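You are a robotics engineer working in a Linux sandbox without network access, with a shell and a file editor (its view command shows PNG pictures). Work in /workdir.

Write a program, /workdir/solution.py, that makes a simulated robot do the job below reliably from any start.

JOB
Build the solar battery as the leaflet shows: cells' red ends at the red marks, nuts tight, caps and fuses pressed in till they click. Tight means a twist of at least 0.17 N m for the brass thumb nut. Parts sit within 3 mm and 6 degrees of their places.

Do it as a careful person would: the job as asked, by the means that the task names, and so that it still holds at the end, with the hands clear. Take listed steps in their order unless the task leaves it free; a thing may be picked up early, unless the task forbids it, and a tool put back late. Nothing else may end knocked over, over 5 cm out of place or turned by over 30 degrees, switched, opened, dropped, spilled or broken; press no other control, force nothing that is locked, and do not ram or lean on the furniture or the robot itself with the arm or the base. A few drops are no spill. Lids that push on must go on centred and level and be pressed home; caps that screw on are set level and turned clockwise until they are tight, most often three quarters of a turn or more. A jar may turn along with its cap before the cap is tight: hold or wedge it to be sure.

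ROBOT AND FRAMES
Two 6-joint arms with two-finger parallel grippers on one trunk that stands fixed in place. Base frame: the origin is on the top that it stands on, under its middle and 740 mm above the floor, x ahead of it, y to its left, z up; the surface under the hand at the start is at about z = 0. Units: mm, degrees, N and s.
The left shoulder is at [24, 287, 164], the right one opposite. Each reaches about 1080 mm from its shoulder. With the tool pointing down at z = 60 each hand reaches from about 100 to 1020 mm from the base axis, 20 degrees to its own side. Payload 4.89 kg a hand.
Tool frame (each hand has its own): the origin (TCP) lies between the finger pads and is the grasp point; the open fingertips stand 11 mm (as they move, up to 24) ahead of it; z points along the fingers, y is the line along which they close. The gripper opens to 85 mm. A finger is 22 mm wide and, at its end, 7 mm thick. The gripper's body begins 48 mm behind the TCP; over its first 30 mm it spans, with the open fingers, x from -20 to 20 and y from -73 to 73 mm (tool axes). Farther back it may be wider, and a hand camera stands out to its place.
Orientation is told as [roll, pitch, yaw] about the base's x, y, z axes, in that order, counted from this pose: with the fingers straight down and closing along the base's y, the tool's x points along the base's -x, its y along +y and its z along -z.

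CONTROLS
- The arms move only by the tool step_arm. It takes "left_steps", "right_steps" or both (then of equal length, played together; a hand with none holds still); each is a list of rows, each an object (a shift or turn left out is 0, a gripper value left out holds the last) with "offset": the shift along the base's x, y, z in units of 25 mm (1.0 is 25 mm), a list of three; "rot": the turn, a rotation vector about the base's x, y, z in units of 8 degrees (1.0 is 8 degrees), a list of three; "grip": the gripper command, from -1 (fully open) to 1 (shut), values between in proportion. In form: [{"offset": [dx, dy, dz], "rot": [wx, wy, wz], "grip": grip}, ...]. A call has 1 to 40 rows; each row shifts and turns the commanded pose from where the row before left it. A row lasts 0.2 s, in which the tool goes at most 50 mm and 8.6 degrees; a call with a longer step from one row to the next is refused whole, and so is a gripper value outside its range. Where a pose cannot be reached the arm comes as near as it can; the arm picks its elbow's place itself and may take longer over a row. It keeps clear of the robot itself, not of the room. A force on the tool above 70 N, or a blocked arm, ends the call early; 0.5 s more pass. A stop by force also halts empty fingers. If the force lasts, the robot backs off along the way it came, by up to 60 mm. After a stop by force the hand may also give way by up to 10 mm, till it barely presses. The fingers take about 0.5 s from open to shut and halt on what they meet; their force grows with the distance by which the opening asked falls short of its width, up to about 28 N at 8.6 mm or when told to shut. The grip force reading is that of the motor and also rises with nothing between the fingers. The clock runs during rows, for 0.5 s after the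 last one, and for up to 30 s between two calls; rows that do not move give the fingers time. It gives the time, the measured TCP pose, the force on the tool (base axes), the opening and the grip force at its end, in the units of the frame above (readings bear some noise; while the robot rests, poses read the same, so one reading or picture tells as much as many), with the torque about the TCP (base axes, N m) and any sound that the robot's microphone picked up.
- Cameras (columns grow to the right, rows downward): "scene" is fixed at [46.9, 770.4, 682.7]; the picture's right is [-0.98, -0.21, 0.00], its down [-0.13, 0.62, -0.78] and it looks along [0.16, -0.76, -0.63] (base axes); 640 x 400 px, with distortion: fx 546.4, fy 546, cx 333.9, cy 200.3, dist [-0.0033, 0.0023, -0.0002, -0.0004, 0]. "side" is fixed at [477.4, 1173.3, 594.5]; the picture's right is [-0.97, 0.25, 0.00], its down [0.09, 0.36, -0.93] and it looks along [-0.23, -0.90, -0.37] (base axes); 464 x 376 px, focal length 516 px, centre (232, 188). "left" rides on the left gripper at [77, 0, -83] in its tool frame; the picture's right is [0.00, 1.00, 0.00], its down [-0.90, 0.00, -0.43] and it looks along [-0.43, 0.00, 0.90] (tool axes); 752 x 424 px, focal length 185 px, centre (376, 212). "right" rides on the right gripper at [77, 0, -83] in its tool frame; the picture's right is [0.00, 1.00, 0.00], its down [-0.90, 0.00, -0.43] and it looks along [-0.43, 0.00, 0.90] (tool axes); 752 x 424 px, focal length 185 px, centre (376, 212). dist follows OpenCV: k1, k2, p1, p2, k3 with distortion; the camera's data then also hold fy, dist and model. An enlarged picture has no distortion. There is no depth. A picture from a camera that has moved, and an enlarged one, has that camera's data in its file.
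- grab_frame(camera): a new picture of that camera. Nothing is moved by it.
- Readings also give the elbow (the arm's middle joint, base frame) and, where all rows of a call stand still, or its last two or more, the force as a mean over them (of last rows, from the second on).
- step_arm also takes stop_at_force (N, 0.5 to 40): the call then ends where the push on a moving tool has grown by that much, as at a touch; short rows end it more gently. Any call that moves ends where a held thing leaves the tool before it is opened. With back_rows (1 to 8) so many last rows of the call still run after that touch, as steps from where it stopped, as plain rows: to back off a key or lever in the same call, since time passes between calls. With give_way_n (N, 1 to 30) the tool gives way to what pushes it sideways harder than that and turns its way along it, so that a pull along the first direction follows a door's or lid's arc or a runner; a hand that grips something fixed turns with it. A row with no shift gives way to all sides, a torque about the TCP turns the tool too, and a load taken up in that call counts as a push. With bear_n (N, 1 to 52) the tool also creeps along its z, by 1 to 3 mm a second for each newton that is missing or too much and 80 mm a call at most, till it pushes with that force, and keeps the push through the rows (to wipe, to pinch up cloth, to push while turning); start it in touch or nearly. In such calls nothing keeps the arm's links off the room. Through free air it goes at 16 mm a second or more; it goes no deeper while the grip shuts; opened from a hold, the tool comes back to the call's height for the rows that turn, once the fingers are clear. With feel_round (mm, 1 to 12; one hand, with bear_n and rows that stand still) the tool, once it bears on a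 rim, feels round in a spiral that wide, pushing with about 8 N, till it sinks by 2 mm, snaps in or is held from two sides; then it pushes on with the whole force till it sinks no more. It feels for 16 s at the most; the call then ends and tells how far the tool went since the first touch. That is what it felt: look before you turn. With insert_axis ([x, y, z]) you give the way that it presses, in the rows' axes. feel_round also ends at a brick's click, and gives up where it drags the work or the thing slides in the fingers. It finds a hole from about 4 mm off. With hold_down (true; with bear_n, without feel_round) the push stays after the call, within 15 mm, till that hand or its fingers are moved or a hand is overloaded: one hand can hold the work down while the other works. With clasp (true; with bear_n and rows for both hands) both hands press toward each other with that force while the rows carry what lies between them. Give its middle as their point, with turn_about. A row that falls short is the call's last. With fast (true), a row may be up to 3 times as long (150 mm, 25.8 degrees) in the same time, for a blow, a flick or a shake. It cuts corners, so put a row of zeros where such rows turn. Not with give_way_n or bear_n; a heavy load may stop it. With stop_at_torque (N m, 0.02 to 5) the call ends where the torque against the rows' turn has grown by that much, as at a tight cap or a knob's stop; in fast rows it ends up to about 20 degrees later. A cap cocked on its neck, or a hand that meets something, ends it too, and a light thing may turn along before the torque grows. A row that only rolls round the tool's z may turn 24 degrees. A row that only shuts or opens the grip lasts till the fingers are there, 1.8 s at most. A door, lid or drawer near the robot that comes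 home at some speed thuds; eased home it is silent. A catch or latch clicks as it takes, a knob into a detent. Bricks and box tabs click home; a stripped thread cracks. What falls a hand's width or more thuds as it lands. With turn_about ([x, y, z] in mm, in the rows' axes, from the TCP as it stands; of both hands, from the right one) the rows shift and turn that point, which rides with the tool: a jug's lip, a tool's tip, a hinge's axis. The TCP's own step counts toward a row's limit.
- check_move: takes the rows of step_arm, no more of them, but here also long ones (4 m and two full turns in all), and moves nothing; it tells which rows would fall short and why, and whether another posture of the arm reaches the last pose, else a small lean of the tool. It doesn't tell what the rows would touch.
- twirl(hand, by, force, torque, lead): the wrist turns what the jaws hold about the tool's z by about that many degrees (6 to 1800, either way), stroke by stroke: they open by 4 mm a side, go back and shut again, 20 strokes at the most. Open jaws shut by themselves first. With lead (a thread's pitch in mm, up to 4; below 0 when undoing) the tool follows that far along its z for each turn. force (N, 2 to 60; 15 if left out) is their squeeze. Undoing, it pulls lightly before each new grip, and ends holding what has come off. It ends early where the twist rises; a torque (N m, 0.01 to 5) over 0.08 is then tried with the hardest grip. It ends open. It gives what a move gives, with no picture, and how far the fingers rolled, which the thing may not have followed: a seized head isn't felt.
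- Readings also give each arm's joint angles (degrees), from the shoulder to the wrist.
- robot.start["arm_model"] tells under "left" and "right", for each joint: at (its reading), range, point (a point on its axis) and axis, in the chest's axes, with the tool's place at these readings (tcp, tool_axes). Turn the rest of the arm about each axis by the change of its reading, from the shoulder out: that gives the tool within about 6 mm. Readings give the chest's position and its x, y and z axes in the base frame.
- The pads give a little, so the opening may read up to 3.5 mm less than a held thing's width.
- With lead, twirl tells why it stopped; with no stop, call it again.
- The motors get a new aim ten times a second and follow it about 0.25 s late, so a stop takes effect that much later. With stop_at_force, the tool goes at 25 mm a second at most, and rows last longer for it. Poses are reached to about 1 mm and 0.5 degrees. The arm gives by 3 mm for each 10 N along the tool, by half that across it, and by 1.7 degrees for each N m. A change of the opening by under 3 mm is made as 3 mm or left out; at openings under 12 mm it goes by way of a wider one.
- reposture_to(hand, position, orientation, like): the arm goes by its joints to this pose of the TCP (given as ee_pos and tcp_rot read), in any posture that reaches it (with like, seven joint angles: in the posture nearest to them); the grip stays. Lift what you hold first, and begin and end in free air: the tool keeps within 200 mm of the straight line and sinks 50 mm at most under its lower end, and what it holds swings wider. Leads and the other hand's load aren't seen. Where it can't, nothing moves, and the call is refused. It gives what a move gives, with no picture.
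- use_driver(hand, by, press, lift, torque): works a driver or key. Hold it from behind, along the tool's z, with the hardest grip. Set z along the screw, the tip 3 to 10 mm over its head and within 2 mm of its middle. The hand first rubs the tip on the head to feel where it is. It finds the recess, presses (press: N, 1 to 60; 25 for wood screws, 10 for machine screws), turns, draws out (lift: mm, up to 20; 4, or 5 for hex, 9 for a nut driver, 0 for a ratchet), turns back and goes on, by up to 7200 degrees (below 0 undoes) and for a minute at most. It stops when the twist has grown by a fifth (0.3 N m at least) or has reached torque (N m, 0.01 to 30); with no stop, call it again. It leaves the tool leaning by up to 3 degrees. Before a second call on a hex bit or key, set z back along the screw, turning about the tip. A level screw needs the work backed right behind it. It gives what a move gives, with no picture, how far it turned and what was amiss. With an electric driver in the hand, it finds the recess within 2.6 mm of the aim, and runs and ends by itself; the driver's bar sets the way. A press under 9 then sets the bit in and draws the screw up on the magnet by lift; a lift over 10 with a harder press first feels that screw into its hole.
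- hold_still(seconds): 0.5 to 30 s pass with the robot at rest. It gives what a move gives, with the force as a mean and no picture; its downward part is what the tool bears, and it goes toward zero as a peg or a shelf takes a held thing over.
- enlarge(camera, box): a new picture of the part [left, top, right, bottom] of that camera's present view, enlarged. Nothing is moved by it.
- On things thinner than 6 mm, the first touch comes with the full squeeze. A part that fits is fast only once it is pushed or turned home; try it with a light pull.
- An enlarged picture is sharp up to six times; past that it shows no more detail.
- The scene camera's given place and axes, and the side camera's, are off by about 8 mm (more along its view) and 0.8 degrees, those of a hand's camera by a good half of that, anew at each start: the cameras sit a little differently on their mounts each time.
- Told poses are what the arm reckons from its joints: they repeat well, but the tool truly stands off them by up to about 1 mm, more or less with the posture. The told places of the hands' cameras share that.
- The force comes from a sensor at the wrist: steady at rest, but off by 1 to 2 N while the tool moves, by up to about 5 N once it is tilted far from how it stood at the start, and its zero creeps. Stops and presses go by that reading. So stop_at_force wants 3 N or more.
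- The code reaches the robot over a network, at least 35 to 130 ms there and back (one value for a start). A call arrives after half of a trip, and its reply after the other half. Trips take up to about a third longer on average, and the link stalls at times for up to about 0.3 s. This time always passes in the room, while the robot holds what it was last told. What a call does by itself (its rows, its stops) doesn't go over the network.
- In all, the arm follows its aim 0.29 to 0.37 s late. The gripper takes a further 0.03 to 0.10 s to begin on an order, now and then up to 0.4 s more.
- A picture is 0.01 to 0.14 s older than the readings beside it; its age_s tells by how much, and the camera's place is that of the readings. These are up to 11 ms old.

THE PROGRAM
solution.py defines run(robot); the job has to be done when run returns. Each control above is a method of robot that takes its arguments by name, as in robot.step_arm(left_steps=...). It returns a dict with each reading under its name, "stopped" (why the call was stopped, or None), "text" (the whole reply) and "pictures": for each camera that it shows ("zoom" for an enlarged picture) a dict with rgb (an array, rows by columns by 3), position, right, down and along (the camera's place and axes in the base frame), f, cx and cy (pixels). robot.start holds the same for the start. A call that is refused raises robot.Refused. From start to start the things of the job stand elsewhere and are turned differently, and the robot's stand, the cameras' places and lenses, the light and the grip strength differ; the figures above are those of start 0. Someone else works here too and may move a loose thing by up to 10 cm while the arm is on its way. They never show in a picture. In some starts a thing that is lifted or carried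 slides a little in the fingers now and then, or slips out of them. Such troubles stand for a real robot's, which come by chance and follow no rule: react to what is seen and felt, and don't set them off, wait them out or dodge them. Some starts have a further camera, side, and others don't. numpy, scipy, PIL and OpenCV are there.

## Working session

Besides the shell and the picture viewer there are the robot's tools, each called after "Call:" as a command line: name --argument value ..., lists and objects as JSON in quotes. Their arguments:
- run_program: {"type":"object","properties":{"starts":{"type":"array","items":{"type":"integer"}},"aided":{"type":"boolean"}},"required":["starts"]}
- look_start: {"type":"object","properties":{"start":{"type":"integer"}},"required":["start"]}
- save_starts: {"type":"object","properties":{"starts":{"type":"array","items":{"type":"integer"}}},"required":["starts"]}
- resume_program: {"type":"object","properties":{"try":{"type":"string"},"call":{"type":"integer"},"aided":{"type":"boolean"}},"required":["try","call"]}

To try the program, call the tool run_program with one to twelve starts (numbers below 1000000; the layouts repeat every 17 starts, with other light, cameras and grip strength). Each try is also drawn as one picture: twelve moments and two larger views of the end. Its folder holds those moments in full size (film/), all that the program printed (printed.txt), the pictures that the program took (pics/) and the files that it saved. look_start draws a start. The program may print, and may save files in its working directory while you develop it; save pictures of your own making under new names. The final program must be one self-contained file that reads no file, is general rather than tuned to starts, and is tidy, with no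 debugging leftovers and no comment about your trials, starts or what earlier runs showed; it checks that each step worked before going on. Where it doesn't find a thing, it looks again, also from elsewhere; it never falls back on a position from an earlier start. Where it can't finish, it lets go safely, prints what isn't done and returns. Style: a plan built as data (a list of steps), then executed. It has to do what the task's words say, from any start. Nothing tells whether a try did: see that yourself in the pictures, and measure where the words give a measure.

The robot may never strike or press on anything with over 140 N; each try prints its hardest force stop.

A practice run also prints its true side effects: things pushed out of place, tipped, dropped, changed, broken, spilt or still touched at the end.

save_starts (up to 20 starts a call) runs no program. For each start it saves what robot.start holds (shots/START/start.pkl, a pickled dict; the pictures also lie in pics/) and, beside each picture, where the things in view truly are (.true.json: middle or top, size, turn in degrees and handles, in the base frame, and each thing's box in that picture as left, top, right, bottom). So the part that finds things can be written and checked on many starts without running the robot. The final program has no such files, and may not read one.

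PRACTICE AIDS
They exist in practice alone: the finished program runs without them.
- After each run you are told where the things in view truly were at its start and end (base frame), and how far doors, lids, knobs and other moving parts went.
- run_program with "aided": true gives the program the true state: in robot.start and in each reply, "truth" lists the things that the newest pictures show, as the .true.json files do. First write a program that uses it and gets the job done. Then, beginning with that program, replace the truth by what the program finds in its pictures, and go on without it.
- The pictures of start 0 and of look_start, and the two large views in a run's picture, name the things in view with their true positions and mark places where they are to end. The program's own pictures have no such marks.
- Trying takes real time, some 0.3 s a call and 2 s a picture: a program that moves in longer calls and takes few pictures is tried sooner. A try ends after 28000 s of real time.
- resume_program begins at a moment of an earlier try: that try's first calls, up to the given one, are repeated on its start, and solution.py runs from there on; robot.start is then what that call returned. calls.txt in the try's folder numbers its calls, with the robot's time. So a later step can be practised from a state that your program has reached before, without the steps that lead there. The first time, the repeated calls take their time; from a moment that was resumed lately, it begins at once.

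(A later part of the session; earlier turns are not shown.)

```bash
cd /workdir/dev; cat src/30_vision.py
```

```text
# ---------------------------------------------------------------- seeing

# For each colour, one or two ranges of hue, saturation and brightness (its logarithm, against the table's).
EVERY = (-999, 999)
COLOURS = {
    "any": [(EVERY, EVERY, EVERY)],
    "clear": [(EVERY, (-1, 0.45), EVERY)],
    "steel": [(EVERY, (-1, 0.35), EVERY)],
    "grey": [(EVERY, (-1, 0.3), EVERY)],
    "white": [(EVERY, (-1, 0.26), (0.42, 9))],
    "black": [((-80, 25), (0.05, 0.3), (-9, 0.0)), (EVERY, (-1, 0.4), (-9, -0.45))],
    "red": [((-18, 15), (0.5, 9), EVERY)],
    "orange": [((17, 39), (0.72, 9), EVERY)],
    "copper": [((17, 39), (0.68, 9), EVERY), ((22, 60), (0.12, 1), (0.88, 9))],
    "brass": [((38, 64), (0.68, 1.9), EVERY), ((44, 70), (0.25, 1), (0.85, 9))],
    "yellow": [((41, 66), (0.95, 9), EVERY), ((36, 60), (0.45, 1.2), (0.62, 9))],
    "green": [((62, 165), (0.3, 9), EVERY), ((55, 165), (0.12, 1), (0.25, 9))],
    "blue": [((-170, -115), (0.35, 9), EVERY), ((-170, -55), (0.13, 1), EVERY)],
    "wood": [((20, 42), (0.3, 0.66), (0, 0.95))],
    "paper": [((-90, 45), (0.04, 0.3), (0.1, 9)), (EVERY, (-1, 0.26), (0.42, 9))],
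    "table": [(EVERY, (-1, 0.09), (-0.5, 0.35))],
}
COLOUR_NUMBER = {name: number for number, name in enumerate(COLOURS)}
COLOUR_RANGES = np.array([(ranges * 2)[:2] for ranges in COLOURS.values()], np.float32)
TELLING = COLOUR_NUMBER["white"]
NOTHING = -1
SURE = 0.45


def camera_frame(picture):
    return pose(picture["position"], np.array([picture["right"], picture["down"], picture["along"]]).T)


def cast(solids, origins, rays):
    """For rays in the solids' frame: how far each goes to the first solid, and that solid's number."""
    rays = np.where(abs(rays) < 1e-6, 1e-6, rays).astype(np.float32)
    (dx, dy, dz), (ox, oy, oz) = np.moveaxis(rays, -1, 0), np.moveaxis(origins.astype(np.float32), -1, 0)
    per_x, per_y, per_z, per_flat = 1 / dx, 1 / dy, 1 / dz, 1 / (dx * dx + dy * dy)
    distance, number = np.full(dx.shape, np.inf, np.float32), np.full(dx.shape, NOTHING)
    for index, solid in enumerate(solids):
        (cx, cy, cz), (hx, hy, hz) = solid.centre.tolist(), solid.half.tolist()
        x, y, z = cx - ox, cy - oy, cz - oz
        if solid.round:
            middle = (x * dx + y * dy) * per_flat
            inside = (hx * hx - (x * dy - y * dx) ** 2 * per_flat) * per_flat
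            chord = np.copysign(np.sqrt(abs(inside)), inside)
            near, far = middle - chord, middle + chord
        else:
            at_x, at_y, span_x, span_y = x * per_x, y * per_y, hx * abs(per_x), hy * abs(per_y)
            near, far = np.maximum(at_x - span_x, at_y - span_y), np.minimum(at_x + span_x, at_y + span_y)
        at_z, span_z = z * per_z, hz * abs(per_z)
        near, far = np.maximum(near, at_z - span_z), np.minimum(far, at_z + span_z)
        hit = (near < far) & (near > 0) & (near < distance)
        distance[hit], number[hit] = near[hit], index
    return distance, number


def first_hits(things, eye, rays):
    """For rays from the eye: the distance, the thing's number, the solid's number and the colour of what they meet."""
    distance = np.full(len(rays), np.inf)
    owner, solid, colour = np.full((3, len(rays)), NOTHING)
    for index, thing in enumerate(things):
        offset = thing.centre - eye
        near = np.flatnonzero(offset @ offset - (rays @ offset) ** 2 < thing.part.radius ** 2)
        if len(near):
            reach, number = cast(thing.part.solids, apply(inverse(thing.pose), eye), rays[near] @ thing.pose[:3, :3])
            hit = reach < distance[near]
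            near, number = near[hit], number[hit]
            distance[near], owner[near], solid[near] = reach[hit], index, number
            colour[near] = np.array([COLOUR_NUMBER[each.colour] for each in thing.part.solids])[number]
    return distance, owner, solid, colour


def solid_edges(solid, eye, spacing):
    """Points and directions along a solid's edges and, for a cylinder, along its outline as seen from the eye."""
    def stations(half):
        count = int(np.clip(2 * half / spacing, 2 + 2 * (half > 6), 14))
        return (np.arange(count) + 0.5) * 2 / count - 1

    levels = (np.sign(solid.centre[2]),) if solid.half[2] < PAINT else (1, -1)
    if solid.round:
        spin = np.linspace(0, 2 * np.pi, int(np.clip(2 * np.pi * solid.half[0] / spacing, 8, 24)), endpoint=False)
        edges = [(np.c_[np.cos(spin), np.sin(spin), 0 * spin + z], np.c_[-np.sin(spin), np.cos(spin), 0 * spin])
                 for z in levels]
        away = (eye - solid.centre)[:2]
        bearing, graze = np.arctan2(away[1], away[0]), np.arccos(min(1, solid.half[0] / norm(away)))
        lines = [(2, (np.cos(bearing + side), np.sin(bearing + side), 0)) for side in (-graze, graze)]
    else:
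        edges = []
        lines = [(axis, side * (Y, X)[axis] + z * Z) for axis in (0, 1) for side in (-1, 1) for z in levels]
        lines += [(2, (x, y, 0)) for x in (-1, 1) for y in (-1, 1)]
    for axis, middle in lines:
        if solid.half[axis] > 1.5:
            along, direction = stations(solid.half[axis]), np.eye(3)[axis]
            edges.append((middle + np.outer(along, direction), np.tile(direction, (len(along), 1))))
    return solid.centre + solid.half * np.vstack([each[0] for each in edges]), np.vstack([each[1] for each in edges])


class View:
    """A picture of a hand's camera, with the pose that the hand had."""

    def __init__(self, arm, picture):
        self.arm, self.tool, self.rgb = arm, arm.pose, picture["rgb"]
        self.focal, self.middle = picture["f"], np.array([picture["cx"], picture["cy"]]) - 0.5
        self.size = np.array(self.rgb.shape[1::-1])
        self.hand = Thing(gripper(round(arm.width)), self.tool)
        self.maps = {}

    @property
    def frame(self):
        return self.tool @ self.arm.mount

    @property
    def eye(self):
        return self.frame[:3, 3]

    def project(self, points):
        local = apply(inverse(self.frame), points)
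        return self.middle + self.focal * local[..., :2] / np.maximum(local[..., 2:], 1e-3)

    def rays(self, pixels):
        flat = (pixels - self.middle) / self.focal
        return unit(np.concatenate([flat, np.ones_like(flat[..., :1])], -1)) @ self.frame[:3, :3].T

    def on_level(self, pixels, height):
        rays = self.rays(pixels)
        return self.eye + rays * (height - self.eye[2]) / np.minimum(rays[..., 2:], -0.05)

    def scale(self, points):
        """Pixels to the millimetre at the points."""
        return self.focal / np.maximum(apply(inverse(self.frame), points)[..., 2], 1)

    def contains(self, pixels, margin=0):
        return ((pixels >= margin) & (pixels <= self.size - 1 - margin)).all(-1)

    def sample(self, pixels):
        """The colours at a two-dimensional array of pixels."""
        return cv2.remap(self.rgb, pixels.astype(np.float32), None, cv2.INTER_LINEAR,
                         borderMode=cv2.BORDER_REPLICATE).astype(np.float32)

    def tones(self, rgb):
        """Hue, saturation and brightness of colours, with the camera's cast and gain taken out."""
        red, green, blue = np.moveaxis(np.log((rgb + 6) / (self.arm.table_colour + 6)), -1, 0)
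        a, b = red - (green + blue) / 2, 0.866 * (green - blue)
        return np.stack([np.degrees(np.arctan2(b, a)), np.hypot(a, b), np.maximum(np.maximum(red, green), blue)], -1)

    def colour_map(self, colour):
        """The likeness to a colour, from 0 to 255, at half the picture's size."""
        if colour not in self.maps:
            tones = self.tones(cv2.pyrDown(self.rgb).astype(np.float32))
            self.maps[colour] = np.uint8(255 * likeness(tones, COLOUR_NUMBER[colour]))
        return self.maps[colour]

    def likeness_at(self, points, colour):
        """The likeness to a colour at a two-dimensional array of points; 0 beyond the picture."""
        return cv2.remap(self.colour_map(colour), np.float32(self.project(points) / 2), None, cv2.INTER_LINEAR) / 255

    def blobs(self, colour):
        """The middle pixel and the area in square millimetres of each patch of a colour."""
        mask = cv2.morphologyEx(np.uint8(self.colour_map(colour) > 127), cv2.MORPH_OPEN, np.ones((2, 2)))
        _, _, stats, middles = cv2.connectedComponentsWithStats(mask, connectivity=4)
        pixels = 2 * middles[1:] - 1
        return zip(pixels, 4 * stats[1:, cv2.CC_STAT_AREA] / self.scale(self.on_level(pixels, 20)) ** 2)


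def likeness(tones, colour):
    """From 0 to 1: how well the tones suit the colour (a number, or an array of numbers)."""
    best = 0
    for ranges in np.moveaxis(COLOUR_RANGES[colour], -3, 0):
        match = 1
        for index, softness in enumerate((8, 0.08, 0.16)):
            outside = np.maximum(ranges[..., index, 0] - tones[..., index], tones[..., index] - ranges[..., index, 1])
            match = match * np.clip(0.5 - outside / softness, 0, 1)
        best = np.maximum(best, match)
    return best


class Outline:
    """The edges that a view should show of a group of things, kept in the frame of the group's first thing."""

    def __init__(self, view, group, others):
        self.view = view
        eye, scene = view.eye, group + others + [view.hand]
        points, directions, owners = [], [], []
        for index, thing in enumerate(group):
            local_eye, spacing = apply(inverse(thing.pose), eye), np.clip(max(each.part.radius for each in group) / 12, 2.2, 8)
            for number, solid in enumerate(thing.part.solids):
                on, along = solid_edges(solid, local_eye, spacing)
                points.append(apply(thing.pose, on))
                directions.append(along @ thing.pose[:3, :3].T)
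                owners.append(np.tile([index, number], (len(on), 1)))
        points, directions, owners = np.vstack(points), np.vstack(directions), np.vstack(owners)
        keep = view.contains(view.project(points), 3) & (norm(np.cross(directions, unit(points - eye))) > 0.25)
        points, directions, owners = points[keep], directions[keep], owners[keep]
        across = unit(np.cross(directions, points - eye))
        sides = np.array([unit(points + side * across - eye) for side in (-0.5, 0.5)])
        depth, owner, solid, colour = (each.reshape(2, -1) for each in first_hits(scene, eye, sides.reshape(-1, 3)))
        depth = depth - norm(points - eye)
        own = (owner == owners[:, 0]) & (solid == owners[:, 1]) & (abs(depth) < 3)
        step = (depth > 3).any(0) | (colour[0] != colour[1])
        crease = own.all(0) & (abs(depth.sum(0)) > 0.4)
        keep = own.any(0) & (depth > -3).all(0) & (step | crease) & (owner < len(scene) - 1).all(0)
        bevels = np.array([group[index].part.solids[number].bevel for index, number in owners])
        axes = np.array([thing.pose[:3, :3] for thing in group])[owners[:, 0]]
        inward = across * (own[1] * 1 - own[0])[:, None] * (abs(across[:, None] @ axes).sum(-1) - 1)
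        points = points + bevels[:, None] * inward
        back = inverse(group[0].pose)
        self.points, self.directions = apply(back, points[keep]), directions[keep] @ back[:3, :3].T
        self.colours, self.owners, self.inward, self.crease = colour[:, keep], owners[keep], inward[keep], own.all(0)[keep]
        self.weights = np.where(step & (colour[0] != colour[1]), 1, np.where(own.all(0) & (bevels > 0), 0.1, 0.4))[keep]

    def measure(self, frame, reach):
        """Looks up to reach mm to either side of each edge for the picture's edge."""
        view = self.view
        points, directions = apply(frame, self.points), self.directions @ frame[:3, :3].T
        pixels = view.project(points)
        along = unit(view.project(points + 0.5 * directions) - pixels)
        across = along[:, ::-1] * [1, -1]
        across *= np.sign(np.sum(across * (view.project(points + np.cross(directions, unit(points - view.eye))) - pixels), 1))[:, None]
        span = max(reach * np.median(view.scale(points)), 2.0)
        pitch = max(0.5, span / 12)
        lag = max(1, round(1.5 / pitch))
        count = int(span / pitch) + 1
        offsets = np.arange(-count - 2 * lag, count + 2 * lag + 1) * pitch
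        line = pixels[:, None] + offsets[:, None] * across[:, None]
        rgb = sum(view.sample(line + side * along[:, None]) for side in (-2.4, -1.2, 0, 1.2, 2.4)) / 5
        level = np.log(rgb + 25)
        contrast = norm(level[:, 3 * lag:-lag] - level[:, lag:-3 * lag])
        tones = view.tones(rgb)
        fits = []
        for side, part in enumerate((tones[:, :-4 * lag], tones[:, 4 * lag:])):
            mine, other = self.colours[side], self.colours[1 - side]
            foreign = (mine == NOTHING) & (other >= TELLING)
            fit = likeness(part, np.where(foreign, other, np.maximum(mine, 0))[:, None])
            fits.append(np.where(foreign[:, None], 1 - 0.7 * fit, fit))
        offsets = offsets[2 * lag:-2 * lag]
        merit = np.sqrt(contrast) * (0.25 + fits[0] * fits[1]) * np.exp(-0.5 * (offsets / span) ** 2)
        peak = (contrast[:, 1:-1] >= contrast[:, :-2]) & (contrast[:, 1:-1] > contrast[:, 2:])
        best, row = (merit[:, 1:-1] * peak).argmax(1) + 1, np.arange(len(points))
        before, top, after = (contrast[row, best + each] for each in (-1, 0, 1))
        offset = offsets[best] + pitch * np.clip(0.5 * (before - after) / np.minimum(before + after - 2 * top, -1e-6), -1, 1)
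        self.found = pixels + offset[:, None] * across
        self.strength = np.clip((top - 0.04) / 0.08, 0, 1) * peak[row, best - 1] * view.contains(self.found, 2)
        self.agreement = (fits[0] * fits[1])[row, best]

    def misses(self, frame):
        """How far each edge lies from the plane through the eye and its picture; also the points and planes."""
        points, directions = apply(frame, self.points), self.directions @ frame[:3, :3].T
        planes = unit(np.cross(directions, self.view.rays(self.found)))
        return np.sum(planes * (points - self.view.eye), 1), points, planes

    def equations(self, frame, tolerance):
        """Weighted rows of the least squares for a step of the group and a step of the camera on the tool."""
        misses, points, planes = self.misses(frame)
        weights = self.weights * self.strength * (0.3 + 0.7 * self.agreement) / (1 + (misses / tolerance) ** 2)
        noise = np.hypot(0.2, 0.4 / np.median(self.view.scale(points)))
        weights = np.sqrt(weights * min(1, 60 / len(points))) / noise
        back, degree = self.view.tool[:3, :3], np.radians(1)
        rows = np.c_[planes, degree * np.cross(points - frame[:3, 3], planes), -planes @ back,
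                     degree * np.cross(planes, points - self.view.eye) @ back]
        return rows * weights[:, None], -misses * weights

    def support(self, frame):
        """The weight of the edges that the picture bears out, and that of all edges."""
        misses, points, _ = self.misses(frame)
        near = np.exp(-0.5 * (misses / np.hypot(0.6, 0.8 / self.view.scale(points))) ** 2)
        return np.array([np.sum(self.weights * self.strength * near * (0.3 + 0.7 * self.agreement)), self.weights.sum()])


def outlines_of(group, views, others):
    outlines = [Outline(view, group, others) for view in views]
    return [outline for outline in outlines if len(outline.points) >= 12]


def fit(group, views, others, play, reaches=(3, 1.5, 1), axes=np.eye(3)):
    """Moves a rigid group of things onto the views' edges; tells whether the views bear it out there.

    play: by how much the group may be off, as three shifts and three turns along the axes given.
    """
    lead = group[0]
    start, riders = lead.pose, [inverse(lead.pose) @ thing.pose for thing in group]
    stiffness = np.kron(np.eye(2), axes.T) / np.array(play)[:, None]
    for number, reach in enumerate(reaches):
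        if number == 0 or reaches[number - 1] > 2:
            outlines = outlines_of(group, views, others)
        if not outlines:
            lead.support = 0.0
            return False
        for outline in outlines:
            outline.measure(lead.pose, reach)
        for tolerance in (reach / 2, reach / 3, reach / 3):
            rows, wants = zip(*(outline.equations(lead.pose, tolerance) for outline in outlines))
            rows = np.vstack([each[:, :6] for each in rows] + [stiffness])
            wants = np.concatenate(wants + (stiffness @ step_between(lead.pose, start),))
            lead.pose = moved(lead.pose, np.linalg.solve(rows.T @ rows, rows.T @ wants))
        for thing, rider in zip(group[1:], riders[1:]):
            thing.pose = lead.pose @ rider
    borne, lead.weight = sum(outline.support(lead.pose) for outline in outlines)
    lead.support = borne / lead.weight
    return lead.support > SURE


def table_colour(pictures):
    """The most common colour in the pictures."""
    pixels = np.log(np.vstack([cv2.resize(rgb, (94, 53), interpolation=cv2.INTER_AREA).reshape(-1, 3) for rgb in pictures]) + 6.0)
    tones = np.c_[pixels[:, 0] - pixels[:, 1], pixels[:, 2] - pixels[:, 1], pixels[:, 1] / 8]
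    seeds = tones[::len(tones) // 150]
    alike = norm(seeds[:, None] - tones[::5]) < 0.035
    return np.float32(np.exp(np.median(pixels[::5][alike[alike.sum(1).argmax()]], 0)) - 6)


@functools.lru_cache(None)
def skin(part):
    """For each telling colour of a part: points on its bare surface, and their normals scaled by their areas."""
    patches = {}
    for solid in part.solids:
        if COLOUR_NUMBER[solid.colour] < TELLING:
            continue
        pitch = max(2.5, np.sort(solid.half)[1] / 3)
        stations = [(np.arange(count) + 0.5) * 2 / count - 1 for count in np.clip(2 * solid.half // pitch, 1, 50)]
        for axis, side in itertools.product(range(3), (-1, 1)):
            grid = np.array(list(itertools.product(*[[side] if each == axis else stations[each] for each in range(3)])))
            normals = np.tile(side * np.eye(3)[axis] * 4 * solid.half.prod() / solid.half[axis] / len(grid), (len(grid), 1))
            if solid.round and axis == 2:
                grid, normals = grid[norm(grid[:, :2]) < 1], normals[norm(grid[:, :2]) < 1]
            elif solid.round:
                grid[:, :2] = unit(grid[:, :2])
                normals = grid * [1, 1, 0] * norm(normals)[:, None] * np.pi / 4
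            points = solid.centre + solid.half * grid
            bare = cast(part.solids, points + unit(normals), -unit(normals))[0] > 1 - PAINT / 2
            for other in part.solids:
                bare &= (other is solid) | (abs(points + unit(normals) - other.centre) > other.half).any(1)
            patches.setdefault(solid.colour, []).append(np.c_[points, normals][bare])
    return {colour: np.hsplit(np.vstack(each), 2) for colour, each in patches.items()}


def colour_merit(part, poses, views):
    """For each pose: the area that shows the part's colours less the area that doesn't, and the worst colour's share."""
    turned = np.swapaxes(poses[:, :3, :3], 1, 2)
    areas, matches = np.zeros((2, len(skin(part)), len(poses)))
    for index, (colour, (points, normals)) in enumerate(skin(part).items()):
        points, normals = points @ turned + poses[:, None, :3, 3], normals @ turned
        for view in views:
            seen = np.maximum(np.sum(normals * unit(view.eye - points), -1), 0) * view.contains(view.project(points))
            areas[index] += seen.sum(1)
            matches[index] += np.sum(seen * view.likeness_at(points, colour), 1)
    shares = np.where(areas >= 0.12 * areas.sum(0), matches / (areas + 1), 1)
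    return np.sum(matches - 0.5 * areas, 0), shares.min(0)


def climb(part, start, views, steps, halvings=3):
    """Improves a pose's colour merit by trying the steps (shift and turn) in blends, and halving them when none helps."""
    blends = np.array(list(itertools.product((0, -1, 1), repeat=len(steps)))) @ steps
    for _ in range(4 * halvings):
        poses = np.tile(start, (len(blends), 1, 1))
        turns = Rotation.from_rotvec(blends[:, 3:], degrees=True).as_matrix()
        poses[:, :3, :3] = turns @ start[:3, :3]
        poses[:, :3, 3] = apply(start, part.centre) + blends[:, :3] - poses[:, :3, :3] @ part.centre
        merit, share = colour_merit(part, poses, views)
        start = poses[merit.argmax()]
        if merit.max() - merit[0] < 0.01 * abs(merit[0]):
            blends, halvings = blends / 2, halvings - 1
            if not halvings:
                break
    return start, merit.max(), share[merit.argmax()]


def resting(part, up):
    """The part's pose when it rests at the origin with that axis up."""
    tipped = turn(np.cross(up, Z), 90) if up[2] == 0 else turn(X, 90 - 90 * up[2])
    return shift(*-apply(tipped, part.centre)[:2], -apply(tipped, part.corners)[:, 2].min()) @ tipped


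def strides(part):
    """Steps that suit the part's size: two along the table, one about the vertical and one upward."""
    length = 2.5 + part.radius / 20
    return np.diag([length, length, 3, 0, 0, min(200 / part.radius, 10)])[[0, 1, 5, 2]]


def guesses(part, view, pixel, spot, levels):
    """Poses in which the part would show the spot of colour at that pixel."""
    for up, level in itertools.product(part.rests, levels):
        rest = shift(z=level) @ resting(part, up)
        on_axis = up[2] != 0 and not spot[:2].any()
        poses = np.array([turn(Z, spin) @ rest for spin in np.arange(0, 360 / part.symmetry if on_axis else 360, 15)])
        spots = poses[:, :3, :3] @ spot + poses[:, :3, 3]
        poses[:, :3, 3] += view.on_level(pixel, spots[0, 2]) - spots
        merit, share = colour_merit(part, poses, [view])
        peaks = np.flatnonzero((merit >= np.roll(merit, 1)) & (merit >= np.roll(merit, -1)) & (share > 0.3))
        for peak in peaks[np.argsort(-merit[peaks])][:4]:
            best, worth, share_there = climb(part, poses[peak], [view], strides(part)[:3], 2)
            if share_there > 0.45 and worth > 0:
                yield best


def inner_points(thing):
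    corners = thing.corners
    return (corners[::2] + corners[1::2] + thing.centre) / 3


def hidden(points, arm, tool, others):
    """The share of the points that things or the arm itself hide from its camera when the tool has that pose."""
    eye, links = (tool @ arm.mount)[:3, 3], slice(WRIST.start)
    rays, balls = unit(points - eye), arm.balls(tool[None])[0, links] - eye
    along = np.clip(rays @ balls.T, 0, norm(points - eye)[:, None])
    behind_arm = (norm(along[..., None] * rays[:, None] - balls) < BALL_RADII[links] - 5).any(1)
    return np.mean(behind_arm | (first_hits(others, eye, rays)[0] < norm(points - eye) - 12))


def best_views(points, views, others, count=3):
    """The views that show the points largest, taken from different places."""
    worth = np.array([view.contains(view.project(points), 4).mean() for view in views])
    for index in np.flatnonzero(worth):
        view = views[index]
        shown = worth[index] * (1 - hidden(points, view.arm, view.tool, others + [view.hand]))
        worth[index] = shown ** 2 * view.scale(points.mean(0))
    chosen = []
    for index in np.argsort(-worth):
        if worth[index] > 0.15 * worth.max() and all(norm(views[index].eye - view.eye) > 30 for view in chosen):
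            chosen.append(views[index])
    return chosen[:count]


def standing(thing):
    """How well a fitted thing explains its pictures; upright poses get the benefit of the doubt."""
    return (thing.support - SURE / 2) * thing.weight ** 0.5 * (1.1 - thing.tilt / 900)


def distinct(part, poses):
    """The poses without those in which the part looks as in an earlier one."""
    kept = []
    for frame in poses:
        spins = frame @ turns_of(part)
        if all(norm(apply(other, part.corners) - corners).max() > 2 + part.radius / 20
               for other in kept for corners in (apply(spin, part.corners) for spin in spins)):
            kept.append(frame)
    return kept


def fills(thing, point):
    local = apply(inverse(thing.pose), point)
    return any((abs(local - solid.centre) < solid.half).all() for solid in thing.part.solids if solid.colour != "clear")


def slanted(part, frame):
    """The pose, and the same tipped a little each way about the part's two level axes."""
    centre = apply(frame, part.centre)
    axes = frame[:3, np.argsort(abs(frame[2, :3]))[:2]].T
    return [frame] + [shift(*centre) @ turn(axis, angle) @ shift(*-centre) @ frame for axis in axes for angle in (-16, 16)]


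def best_fit(part, poses, views, others, tries, highest):
    """The part in the best of the poses that the guesses lead to, or None. It is tried level first, then aslant."""
    best = Thing(part, np.eye(4))
    for freedom, play in ((3, (6, 6, 4, 0.1, 0.1, 8)), (4, (6, 6, 4, 8, 8, 8)))[:len(views)]:
        climbed = sorted((climb(part, each, views, strides(part)[:freedom]) for each in poses), key=lambda each: -each[1])
        poses = distinct(part, [each for each, merit, _ in climbed if merit > 0.5 * max(climbed[0][1], 0)])
        things = [Thing(part, each) for each in poses[:tries]]
        for thing in things:
            fit([thing], views, others, play, (4, 2.5, 2, 1.5, 1))
            possible = -3.5 < thing.corners[:, 2].min() < highest + 9 and not any(fills(each, thing.centre) for each in others)
            thing.support *= possible * min(1, colour_merit(part, thing.pose[None], views)[1][0] / 0.55)
        things.sort(key=standing, reverse=True)
        if things and things[0].support > best.support + 0.07:
            best = things[0]
        if not 0.3 < best.support < 0.8:
            break
        poses = [each for thing in things[:tries // 3] for each in slanted(part, thing.pose)]
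    return best if best.support > SURE else None


def search(part, views, known, wanted, levels, tries=4):
    """Things of that kind in the views, other than the known ones."""
    patches = [(order, -area, view, pixel, spot) for order, (colour, spot) in enumerate(part.spots) for view in views
               for pixel, area in view.blobs(colour)
               if 50 < area < 4 * part.radius ** 2 and wanted(view.on_level(pixel, np.mean(levels) + 7))]
    found = []
    for _, _, view, pixel, spot in sorted(patches, key=lambda patch: patch[:2]):
        others = known + found
        if first_hits(others + [view.hand], view.eye, view.rays(pixel[None]))[1][0] == NOTHING:
            poses = list(guesses(part, view, pixel, np.array(spot), levels))
            chosen = poses and best_views(np.vstack([inner_points(Thing(part, each))[::3] for each in poses]), views, others)
            thing = best_fit(part, poses, chosen, others, tries, max(levels)) if chosen else None
            twins = [other for other in found if thing and overlap(thing, other)]
            if thing and all(standing(thing) > standing(twin) for twin in twins):
                found = [other for other in found if other not in twins] + [thing]
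    return found


def overlap(a, b):
    """Whether two things would fill the same room."""
    def holds(one, other):
        offset = other.centre - one.centre
        offset[2] -= np.clip(offset[2], -8, 8)
        return (abs(offset @ one.pose[:3, :3]) < np.ptp(one.part.corners, axis=0) / 2 + 2).all()

    return holds(a, b) or holds(b, a)


def identify(families, views, known, wanted, levels=(3,), tries=4):
    """The things in the views, other than the known ones. Within a family, the best fit to a patch of colour wins."""
    found = []
    for family in families:
        rivals = [thing for part in family for thing in search(part, views, known + found, wanted, levels, tries)]
        for thing in sorted(rivals, key=standing, reverse=True):
            if not any(overlap(thing, other) for other in found):
                found.append(thing)
    return found


def calibrate(arm, views, base):
    """Corrects the camera's place on the tool so that views from several sides agree on where the base stands."""
    told, level = arm.mount, pose(base.pose[:3, 3] * [1, 1, 0], base.pose[:3, :3])
    stiffness = np.diag(1 / np.array([30, 30, 0.5, 0.1, 0.1, 10, 4, 4, 4, 0.5, 0.5, 0.5]))
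    singly = [Thing(BASE, climb(BASE, base.pose, [view], strides(BASE)[:3])[0]) for view in views]
    for thing, view in zip(singly, views):
        fit([thing], [view], [], (8, 8, 4, 1, 1, 3), (6, 3, 1.5))
    frames = [thing.pose for thing in singly]
    for tolerances in ((20, 10, 3, 1), (0.7, 0.4), (0.3, 0.3)):
        outlines = [Outline(view, [Thing(BASE, frame)], []) for view, frame in zip(views, frames)]
        for outline, frame in zip(outlines, frames):
            outline.measure(frame, 1.2)
        for tolerance in tolerances:
            rows, wants = zip(*(outline.equations(base.pose, tolerance) for outline in outlines))
            upright = turn(Z, np.degrees(np.arctan2(base.pose[1, 0], base.pose[0, 0])))[:3, :3]
            prior = np.r_[step_between(base.pose, pose(level[:3, 3], upright)), step_between(arm.mount, told)]
            rows, wants = np.vstack(rows + (stiffness,)), np.concatenate(wants + (stiffness @ prior,))
            step = np.linalg.solve(rows.T @ rows, rows.T @ wants)
            base.pose, arm.mount = moved(base.pose, step[:6]), moved(arm.mount, step[6:])
        frames = [base.pose] * len(views)
    borne, total = sum(outline.support(base.pose) for outline in outlines)
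    return borne > SURE * total
```

```bash
cd /workdir/dev; cat src/40_room.py src/50_bench.py
```

```text
# ---------------------------------------------------------------- room to move

class Relief:
    """The height of things over a patch of the table, also when they are thickened by some margins."""

    def __init__(self, things, low, high, pitch, margins, floor=0.0):
        self.low, self.pitch = np.array(low[:2], float), pitch
        self.shape = np.ceil((np.array(high[:2]) - self.low) / pitch).astype(int)
        heights = np.full(self.shape, floor, np.float32)
        for thing in things:
            back = inverse(thing.pose)
            for solid in thing.part.solids:
                cells = self.cells(apply(thing.pose, solid.corners))
                (x0, y0), (x1, y1) = cells.min(0), cells.max(0) + 1
                if solid.half[2] > PAINT and x1 - x0 > 1 and y1 - y0 > 1:
                    places = np.moveaxis(np.mgrid[x0:x1, y0:y1, :1][..., 0], 0, -1) * pitch + [*self.low, 500]
                    drop = cast([solid], apply(back, places), np.broadcast_to(-back[:3, 2], places.shape))[0]
                    heights[x0:x1, y0:y1] = np.maximum(heights[x0:x1, y0:y1], 500 - drop)
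        sizes = [2 * round(margin / pitch) + 1 for margin in margins]
        self.levels = [cv2.dilate(heights, cv2.getStructuringElement(cv2.MORPH_ELLIPSE, (size, size))) for size in sizes]

    def cells(self, points):
        return np.clip(np.rint((points[..., :2] - self.low) / self.pitch).astype(int), 0, self.shape - 1)

    def headroom(self, points):
        """For each margin, how far the points lie above the things."""
        cells = self.cells(points)
        flat = cells[..., 0] * self.shape[1] + cells[..., 1]
        return np.array([points[..., 2] - level.ravel()[flat] for level in self.levels])


class Table:
    """What a survey shows besides the parts: where the table is bare, the trays and the leaflet."""
    PITCH = 4

    def __init__(self, views):
        self.grid = np.moveaxis(np.mgrid[0:700:self.PITCH, -1100:1300:self.PITCH, 6:7][..., 0], 0, -1).astype(float)
        self.elbow_room = self.PITCH * cv2.distanceTransform(self.seen(views, "table", (1, 1)), cv2.DIST_L2, 3)
        self.fixtures, self.back = [], 560
        for patch in self.patches(self.seen(views, "wood", (5, 5)), 8000):
            (x, y), (length, width), angle = cv2.minAreaRect(patch.astype(np.float32))
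            rims = [box("any", (5, width + 2, 10.5), side * (length - 3) / 2) for side in (-1, 1)]
            rims += [box("any", (length + 2, 5, 10.5), 0, side * (width - 3) / 2) for side in (-1, 1)]
            self.fixtures.append(Thing(Part("tray", [box("any", (length, width, 6))] + rims), shift(x, y) @ turn(Z, angle)))
        for patch in self.patches(self.seen(views, "paper", (1, 70)) * (self.grid[..., 0] > 450), 1000)[:1]:
            self.back = patch[:, 0].min()
            sheet = Part("leaflet", [box("any", (300, np.ptp(patch[:, 1]) + 20, 8), 150, 0, -4)])
            self.fixtures.append(Thing(sheet, shift(self.back, (patch[:, 1].min() + patch[:, 1].max()) / 2) @ turn(Y, -50)))

    def seen(self, views, colour, least):
        """Where some view shows the colour, in patches of at least that many cells each way."""
        mask = np.uint8(np.max([view.likeness_at(self.grid, colour) > 0.5 for view in views], 0))
        mask = cv2.morphologyEx(mask, cv2.MORPH_CLOSE, np.ones((3, 3)))
        return cv2.morphologyEx(mask, cv2.MORPH_OPEN, np.ones(least))

    def patches(self, mask, least_area):
        _, labels, stats, _ = cv2.connectedComponentsWithStats(np.uint8(mask))
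        areas = stats[1:, cv2.CC_STAT_AREA] * self.PITCH ** 2
        return [self.grid[labels == index + 1][:, :2] for index in np.argsort(-areas) if areas[index] > least_area]

    def free_spots(self, radius, things):
        """Places, some way apart, where a part of that radius has the bare table to itself; the roomiest first."""
        spots, room = self.grid[::5, ::5].reshape(-1, 3) * [1, 1, 0], self.elbow_room[::5, ::5].ravel()
        for thing in things:
            local = apply(inverse(thing.pose), spots + thing.centre * Z) - thing.part.centre
            apart = norm(np.maximum(abs(local) - np.ptp(thing.part.corners, axis=0) / 2, 0))
            room = np.minimum(room, apart - 0.4 * thing.corners[:, 2].max())
        room = np.where((spots[:, 0] > 100) & (spots[:, 0] < self.back - 20), np.minimum(room - radius, 50), 0)
        return spots[room > 15], room[room > 15]


class Room:
    """Where the arms may go: clear of themselves, the walls and the fixed cameras. While one works, the other stands aside."""

    def __init__(self, robot, arms):
        self.arms = arms
        self.cameras = np.array([picture["position"] for name, picture in robot.start["pictures"].items()
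                                 if name in ("scene", "side")])
        self.sides = (min(arms[1].pose[1, 3] - 470, -520), max(arms[0].pose[1, 3] + 250, 900))
        self.stands, self.parked = {}, {}
        for arm in arms:
            stands = np.array([shift(*arm.root[:2]) @ turn(Z, arm.side * swing) @ shift(reach, -arm.side * arm.wrist_offset, 270)
                               @ turn(Z, -arm.side * swing / 2) @ TOOL_DOWN
                               for swing, reach in ((65, 380), (95, 300), (45, 330), (30, 400), (15, 400), (0, 400), (-15, 400))])
            self.stands[arm] = stands[np.argsort(self.leeway(arm, arm.balls(stands)) < 5, kind="stable")[:3]]
            self.stands[arm] = self.stands[arm][np.r_[True, self.leeway(arm, arm.balls(self.stands[arm][1:])) >= 5]]

    def other(self, arm):
        return self.arms[arm is self.arms[0]]

    def leeway(self, arm, balls):
        """For each pose, how far the arm is from coming too near itself or the room."""
        limb, radii = balls[:, LIMB], BALL_RADII[LIMB]
        return np.min([gaps(balls, balls, HAND, TRUNK) - 22,
                       (limb[..., 1] - radii).min(1) - self.sides[0], self.sides[1] - (limb[..., 1] + radii).max(1),
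                       730 - (limb[..., 0] + radii).max(1),
                       (norm(limb[..., :2] - [-40, 0]) - radii).min(1) - 35,
                       (norm(limb[:, :, None] - self.cameras).min(2) - radii).min(1) - 70], 0)

    def passing(self, arm, balls):
        """For each stand of the other arm and each pose, how far the arm is from coming too near it."""
        other = self.other(arm)
        return np.array([gaps(balls, stand, OUTER) - 22 for stand in other.balls(self.stands[other])])

    def strain(self, arm, tools):
        """A cost for each tool pose: small where the arm is at ease, infinite where it can't or mustn't be."""
        angles, corners, in_reach = arm.posture(tools)
        balls = arm.balls(tools)
        room = np.minimum(self.leeway(arm, balls), self.passing(arm, balls).max(0))
        cost = (np.clip(1 - room / 30, 0, 1) + np.clip(abs(angles[:, 3]) - 140, 0, 30) / 60
                + np.clip(norm(corners[:, -1] - arm.root) - 680, 0, 200) / 150)
        return np.where(in_reach & (room > 0), cost, np.inf)

    def way(self, arm, start, end):
        """Poses that lead from start to end, if need be by a bow round the arm's own column or away from the wall."""
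        direct = arm.path(start, end)
        middle = direct[len(direct) // 2 - 1]
        outward = unit((middle[:3, 3] - arm.root) * [1, 1, 0])
        for bow in (0, -60, 60, -130, 130, -220):
            via = shift(*bow * outward) @ middle
            tools = arm.path(start, via, 6) + arm.path(via, end, 6)
            if np.isfinite(self.strain(arm, np.array(tools[1:-1]))).all():
                return tools
        return direct

    def stand_for(self, arm, tools):
        """The number of the stand at which the other arm leaves the most room for these poses."""
        other = self.other(arm)
        room = np.minimum(self.passing(arm, arm.balls(np.array(tools))).min(1), 25)
        return np.argmax(room + 4 * (np.arange(len(room)) == self.parked.get(other)))


# ---------------------------------------------------------------- choosing grips

def pad_points(opening):
    return np.array([(x, side * (opening / 2 + 3), fingertip(opening) - back)
                     for x in (-11, 0, 11) for side in (-1, 1) for back in (-1, 8, 16)])


@functools.lru_cache(None)
def grips_of(part):
    """Ways to hold a part: the tool's poses in the part's frame, the widths, and costs for the poorer holds."""
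    grips = []
    for number, pinch in enumerate(part.pinches):
        faces, closing = pinch.faces, np.eye(3)[pinch.axis]
        width = 2 * faces.half[pinch.axis]
        face = np.array(list(itertools.product(np.linspace(-0.95, 0.95, 20), repeat=2)))
        face = np.insert(face, pinch.axis, 0, 1) * faces.half
        area = 4 * faces.half.prod() / faces.half[pinch.axis]
        for slant in range(0, 360, 15):
            along = apply(turn(closing, slant), -X if pinch.axis == 2 else -Z)
            across, extent = np.cross(closing, along), abs(along) @ faces.half
            for depth, offset in itertools.product((5, 6.5, 8, 11, 14, 17), (0, -5, 5, -10, 10) if slant % 90 else (0,)):
                tip = (depth - extent) * along + offset * across
                held = face[((face - tip) @ along < 0) & (abs((face - tip) @ across) < 11)]
                hold = len(held) / len(face) * area
                if depth > 2 * extent - 1.9 or hold < 45:
                    continue
                tool = pose(faces.centre + tip - fingertip(width) * along, np.c_[across, closing, along])
                pads = apply(tool, pad_points(width))
                if ((apply(inverse(tool), part.corners)[:, 2] < fingertip(width) - 48).any()
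                        or any((abs(pads - solid.centre) < solid.half).all(1).any() for solid in part.solids)):
                    continue
                cost = 3 * max(0, 1 - hold / min(0.7 * area, 300)) + abs(held.mean(0) @ across) / 8 + 0.3 * number
                turns = ([turn(Z, spin) @ tool for spin in range(0, 360, 15)] if faces.round else [tool, tool @ turn(Z, 180)])
                grips += [(each, width, cost) for each in turns]
    return tuple(np.array(each) for each in zip(*grips))


@functools.lru_cache(None)
def hand_points(opening):
    solids = gripper(opening).solids
    return np.vstack([solid_edges(solid, 999 * X, 5)[0] for solid in solids] + [gripper(opening).corners])


def leans(tools):
    return angle_between(tools[..., :3, 2], -Z)


@dataclass
class Carry:
    """How a thing is taken and where it goes. grip: the tool's pose in the thing's frame."""
    cost: float
    arm: Arm
    grip: np.ndarray
    width: float
    opening: float
    target: np.ndarray = None
    staged: bool = False


class Surroundings:
    """The things that a hand has to keep clear of, and what it costs to be among them."""
    STEEPEST = 52
    RELEASE = 5

    def __init__(self, room, things, shunned=()):
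        self.room, self.things, self.shunned = room, things, shunned
        self.coarse = Relief(things, (-100, -1200), (900, 1400), 6, (45,))
        self.top = 22 + max([100] + [thing.corners[:, 2].max() for thing in things if thing.part.name != "leaflet"])

    def close_up(self, point, floor=0.0):
        return Relief(self.things, point - 260, point + 260, 1, (1.4, 3, 7), floor)

    def lifted(self, tools, load=None):
        """The tool poses raised, if need be, until the hand and its load (points in the tool's frame) clear everything."""
        points = np.vstack([gripper(30).corners] + ([] if load is None else [load]))
        points = points @ np.swapaxes(tools[:, :3, :3], 1, 2) + tools[:, None, :3, 3]
        tools = tools.copy()
        tools[:, 2, 3] += np.maximum(np.maximum(self.top - points[..., 2], 10 - self.coarse.headroom(points)[0]).max(1), 0)
        return tools

    def arm_cost(self, arm, tools, load=None):
        cost = np.maximum(self.room.strain(arm, tools), self.room.strain(arm, self.lifted(tools, load)))
        wrist_room = self.coarse.headroom(arm.balls(tools)[:, WRIST])[0] - BALL_RADII[WRIST]
        cost = np.where((wrist_room.min(1) > 0) & (leans(tools) < self.STEEPEST), cost + leans(tools) / 25, np.inf)
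        for tool in self.shunned:
            alike = (norm(tools[:, :3, 3] - tool[:3, 3]) < 25) & (angle_between(tools[:, :3, 0], tool[:3, 0]) < 25)
            cost = cost + 1.5 * alike
        return cost

    @staticmethod
    def hand_cost(relief, tools, openings):
        points = np.vstack([hand_points(round(opening)) for opening in openings])
        touches = np.hstack([relief.headroom(points @ np.swapaxes(some[:, :3, :3], 1, 2) + some[:, None, :3, 3]).min(-1) < 1
                             for some in np.array_split(tools, 1 + len(tools) // 100)])
        return np.where(touches[0], np.inf, 0.9 * touches[1] + 0.4 * touches[2])

    def takes(self, thing, arms, suits):
        """Ways to take the thing, the cheapest first, with grips that suit."""
        grips, widths, costs = grips_of(thing.part)
        tools = thing.pose @ grips
        usable = np.flatnonzero((leans(tools) < self.STEEPEST) & (abs(tools[:, 2, 1]) < 0.35) & suits(grips))
        relief = self.close_up(thing.centre, max(0.0, min(thing.corners[:, 2].min(), 6)))
        found = []
        for width in set(widths[usable]):
            some = usable[widths[usable] == width]
            by_arm = [self.arm_cost(arm, tools[some]) + costs[some] + 0.1 * abs(tools[some, 2, 1]) * 57 for arm in arms]
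            worth_it = np.argsort(np.min(by_arm, 0))[:min(600, np.isfinite(np.min(by_arm, 0)).sum())]
            if not len(worth_it):
                continue
            openings = [min(width + extra, 85) for extra in (16, 8)]
            by_opening = np.array([self.hand_cost(relief, tools[some[worth_it]], (width, opening)) + extra_cost
                                   for opening, extra_cost in zip(openings, (0, 0.5))])
            for arm, arm_costs in zip(arms, by_arm):
                found += [Carry(cost, arm, grips[index], width, openings[choice]) for cost, index, choice
                          in zip(arm_costs[worth_it] + by_opening.min(0), some[worth_it], by_opening.argmin(0))
                          if np.isfinite(cost)]
        return sorted(found, key=lambda carry: carry.cost)

    def with_target(self, part, carry, targets, relief, extra=0.0):
        """The carry with the cheapest of the targets."""
        tools = targets @ carry.grip
        costs = self.arm_cost(carry.arm, tools, apply(inverse(carry.grip), part.corners)) + extra
        costs = costs + abs(carry.arm.posture(tools)[0][:, 3]) / 900
        near = np.argsort(costs)[:24]
        costs = costs[near] + self.hand_cost(relief, tools[near], (carry.width + self.RELEASE,))
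        return dataclasses.replace(carry, cost=carry.cost + costs.min(), target=targets[near[costs.argmin()]])

    def to_seat(self, thing, step, seat, arms):
        """The cheapest way to carry the thing straight to its seat, or None."""
        targets, relief = seat @ turns_of(step.part), self.close_up(seat[:3, 3])
        takes = self.takes(thing, arms, lambda grips: (leans(grips) <= step.lean + 1) & (abs(grips[:, 2, 1]) < 0.1))
        best = None
        for arm in arms:
            for carry in [each for each in takes if each.arm is arm][:40]:
                if best is None or carry.cost < best.cost - 0.15:
                    carry = self.with_target(thing.part, carry, targets, relief)
                    best = carry if carry.cost < (best.cost if best else np.inf) else best
        return best

    def to_table(self, thing, takes, up, spots):
        """Ways to set the thing down on one of the spots with that axis up, the cheapest first."""
        rest = resting(thing.part, up)
        places, room = spots
        extra = (50 - room) / 25 + norm(places - thing.centre) / 400
        chosen = []
        for index in np.argsort(extra):
            if len(chosen) < 10 and all(norm(places[index] - places[other]) > 90 for other in chosen):
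                chosen.append(index)
        carries = []
        for index in chosen:
            targets = np.array([shift(*places[index]) @ turn(Z, spin) @ rest for spin in range(0, 360, 30)])
            relief = Relief(self.things, places[index] - 200, places[index] + 200, 3, (3, 6, 12))
            for arm in self.room.arms:
                fitting = [carry for carry in takes if carry.arm is arm and leans(rest @ carry.grip) < self.STEEPEST
                           and apply(rest @ carry.grip, pad_points(carry.width))[:, 2].min() > 0.3]
                carries += [self.with_target(thing.part, carry, targets, relief, extra[index]) for carry in fitting[:2]]
        return sorted((dataclasses.replace(carry, staged=True) for carry in carries if np.isfinite(carry.cost)),
                      key=lambda carry: carry.cost)

# ---------------------------------------------------------------- knowing where things are

class Bench:
    """The arms and all that is known of the table; moves the cameras about to keep that knowledge fresh."""
    SURVEYS = ((0, 0), (120, 15), (-120, -15), (60, 30))

    def __init__(self, robot):
        self.arms = [Arm(robot, "left"), Arm(robot, "right")]
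        self.room = Room(robot, self.arms)
        self.span = (self.arms[1].pose[1, 3] - 100, min(self.arms[0].pose[1, 3] + 300, 680))
        self.base, self.table, self.surveys = None, None, 0
        self.loose, self.mounted, self.shunned = [], {}, []

    @property
    def assembly(self):
        return [self.base, *self.mounted.values()] if self.base else []

    def parts(self, *without):
        return [thing for thing in self.assembly + self.loose if thing not in without]

    def surroundings(self, *without):
        return Surroundings(self.room, self.parts(*without) + (self.table.fixtures if self.table else []), self.shunned)

    def travel(self, arm, tool, load=None, opening=None, parking=False):
        """Takes the hand up, and then over everything to the pose or to the clear height above it."""
        around = self.surroundings(load)
        points = None if load is None else apply(inverse(arm.pose), load.corners)
        risen, above = around.lifted(np.array([arm.aim, tool]), points)
        way = around.lifted(np.array(self.room.way(arm, risen, above)), points)
        if risen[2, 3] > arm.aim[2, 3] + 1:
            arm.move([risen], pace=20)
        if not parking:
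            self.make_way(arm, [*way, tool])
        self.room.parked.pop(arm, None)
        arm.move(list(way), opening=opening, pace=30 if load else 45)

    def make_way(self, arm, tools):
        """Has the other arm stand aside for these poses of the arm."""
        other, number = self.room.other(arm), self.room.stand_for(arm, tools)
        if self.room.parked.get(other) != number:
            self.travel(other, self.room.stands[other][number], parking=True)
            self.room.parked[other] = number

    def sweep(self):
        """Pictures of the whole table; each sweep takes them from other places than the one before."""
        offset, yaw = self.SURVEYS[self.surveys % len(self.SURVEYS)]
        self.surveys += 1
        count = int(np.ceil((self.span[1] - self.span[0]) / 250)) + 1
        stations = np.clip(np.linspace(*self.span, count) + offset, *self.span)
        views = []
        for arm in self.arms:
            mine = sorted((y for y in stations if (y - np.median(stations)) * arm.side > -10), key=lambda y: -arm.side * y)
            shots = [(shift(x, y, 335) @ turn(Z, yaw) @ turn(Y, tilt) @ TOOL_DOWN, edges)
                     for y in mine for x, tilt, edges in ((340, 10, (20, 310)), (440, 0, (270, 590)))]
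            taken = []
            for tool, edges in shots:
                if np.isfinite(self.room.strain(arm, tool[None])[0]):
                    self.travel(arm, tool, opening=85)
                    taken.append(arm.picture([(x, tool[1, 3] + y, 0) for x in edges for y in (-215, 215)], 0))
            if arm.table_colour is None:
                arm.table_colour = table_colour([view.rgb for view in taken])
            views += taken
        return views

    def survey(self):
        """Finds the base and all loose parts afresh."""
        views = self.sweep()
        self.find_base(views)
        self.table = self.table or Table(views)
        for arm in self.arms[::-1]:
            if not arm.calibrated:
                self.calibrate(arm)
        self.loose = identify(FAMILIES, views, self.assembly, self.on_table)

    def on_table(self, point):
        return point[0] < self.table.back - 3 and abs(point[1] - self.base.centre[1]) < 620

    def find_base(self, views):
        """Finds the base, with what is mounted on it, wherever it stands in the views."""
        solids = [dataclasses.replace(solid, centre=apply(step.seat, solid.centre))
                  for step in self.mounted for solid in step.part.solids]
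        built = Part("battery", BASE.solids + solids, BASE.spots) if solids else BASE
        found = [thing for arm in self.arms
                 for thing in search(built, [view for view in views if view.arm is arm], [], lambda point: True, (0,))]
        if not found:
            raise Trouble("the base is not to be seen")
        best = max(found, key=standing).pose
        level = shift(*best[:2, 3]) @ turn(Z, np.degrees(np.arctan2(best[1, 0], best[0, 0])))
        self.base = self.base or Thing(BASE, level)
        change = level @ inverse(self.base.pose)
        for thing in self.assembly:
            thing.pose = change @ thing.pose

    def calibrate(self, arm):
        """Looks at the base from six sides to learn how the camera sits on the hand."""
        around, plates = self.surroundings(), self.base.centre * [1, 1, 0] + 84 * Z
        tools = around.lifted(np.array([arm.viewpoint(plates, height, yaw, 8, aside) for yaw in range(0, 360, 30)
                                        for height in (150, 270) for aside in (-25, 0, 25)]))
        tools = tools[self.room.strain(arm, tools) < 0.6]
        traits = np.c_[tools[:, :3, 3] / 100, 1.5 * tools[:, :2, 0]]
        chosen = [0]
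        while len(chosen) < min(6, len(tools)):
            chosen.append(norm(traits[:, None] - traits[chosen]).min(1).argmax())
        if len(chosen) > 1:
            views = []
            for tool in sorted(tools[chosen], key=lambda each: arm.posture(each[None])[0][0, 3]):
                self.travel(arm, tool)
                views.append(arm.picture(self.base.corners, 5))
            arm.calibrated = calibrate(arm, views, self.base)

    def look(self, thing, margin, arms, like=None):
        """Two pictures of the thing from places that see it unhindered; like: a tool pose to stay near to."""
        around, others = self.surroundings(), self.parts(thing)
        height = max(240 - thing.centre[2], 150, 1.7 * thing.part.radius, 1.9 * margin)
        options = []
        for arm, yaw, tilt in itertools.product(arms, range(0, 360, 30), (0, 20, -20)):
            tools = around.lifted(np.array([arm.viewpoint(thing.centre, height, yaw, ahead, aside, tilt)
                                            for ahead, aside in ((-5, -12), (22, 12))]))
            cost = self.room.strain(arm, tools).sum() + abs(tilt) / 30 + (tools[:, 2, 3].mean() - thing.centre[2]) / 100
            if np.isfinite(cost):
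                rolls = arm.posture(np.array([tools[1], arm.aim if like is None else like]))[0][:, 3]
                cost += np.ptp(rolls) / 200 + 4 * sum(hidden(inner_points(thing), arm, tool, others) for tool in tools)
                options.append((cost, arm, tools))
        if not options:
            raise Trouble(f"no camera gets near the {thing.part.name}")
        _, arm, tools = min(options, key=lambda option: option[0])
        views = []
        for tool in tools:
            self.travel(arm, tool, opening=85)
            views.append(arm.picture(thing.corners, margin))
        return views

    def inspect(self, thing, arms, like=None):
        """Looks closely at where a loose thing was seen, and round about if it has gone; gives it as it lies now."""
        families = [family for family in FAMILIES if thing.part in family]
        levels = sorted({3, max(3, round(thing.corners[:, 2].min() / 15) * 15)})
        for margin in (18, 130, 18):
            views = self.look(thing, margin, arms, like)
            self.loose = [other for other in self.loose if other is not thing]
            reach, centre = thing.part.radius + margin, thing.centre
            found = identify(families, views, self.parts(), lambda point: norm((point - centre)[:2]) < reach, levels, 12)
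            found = [each for each in found if each.support > SURE + 2 / each.part.radius
                     and not any(overlap(each, other) for other in self.loose)]
            self.loose += found
            alike = [each for each in found if each.part is thing.part]
            if alike:
                thing = max(alike, key=standing)
                if margin < 100:
                    return thing, views
            elif margin > 100:
                break
        raise Trouble(f"the {thing.part.name} is not where it was")

    def follow_base(self, views, *others):
        """Fits the base and what is mounted on it to the views."""
        others = self.loose + [thing for thing in others if thing not in self.loose]
        play = (3, 3, 1.5, 0.3, 0.3, 2) if len(views) > 1 else (3, 3, 0.3, 0.2, 0.2, 2)
        before = [thing.pose for thing in self.assembly]
        if fit(self.assembly, views, others, play):
            return True
        for thing, frame in zip(self.assembly, before):
            thing.pose = frame
        return False

    def seat(self, step):
        """The step's seat, on the studs as they really stand."""
        seat = self.base.pose @ step.seat
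        studs = [(apply(self.base.pose @ other.seat, stud), apply(thing.pose, stud))
                 for other, thing in self.mounted.items() if other.part is CELL for stud in ((0, 33, 85), (0, -33, 85))]
        studs += [(apply(self.base.pose, post),) * 2 for post in ((104, 33, 94), (-104, -33, 94))]
        studs = np.array([each for each in studs if norm((each[0] - seat[:3, 3])[:2]) < 30])
        if not len(studs):
            return seat
        drawn, real = studs[:, 0] * [1, 1, 0], studs[:, 1] * [1, 1, 0]
        twist = np.degrees(np.cross(unit(drawn[0] - drawn[-1]), unit(real[0] - real[-1])))
        return moved(seat, np.r_[np.mean(real - drawn, 0), twist])
```

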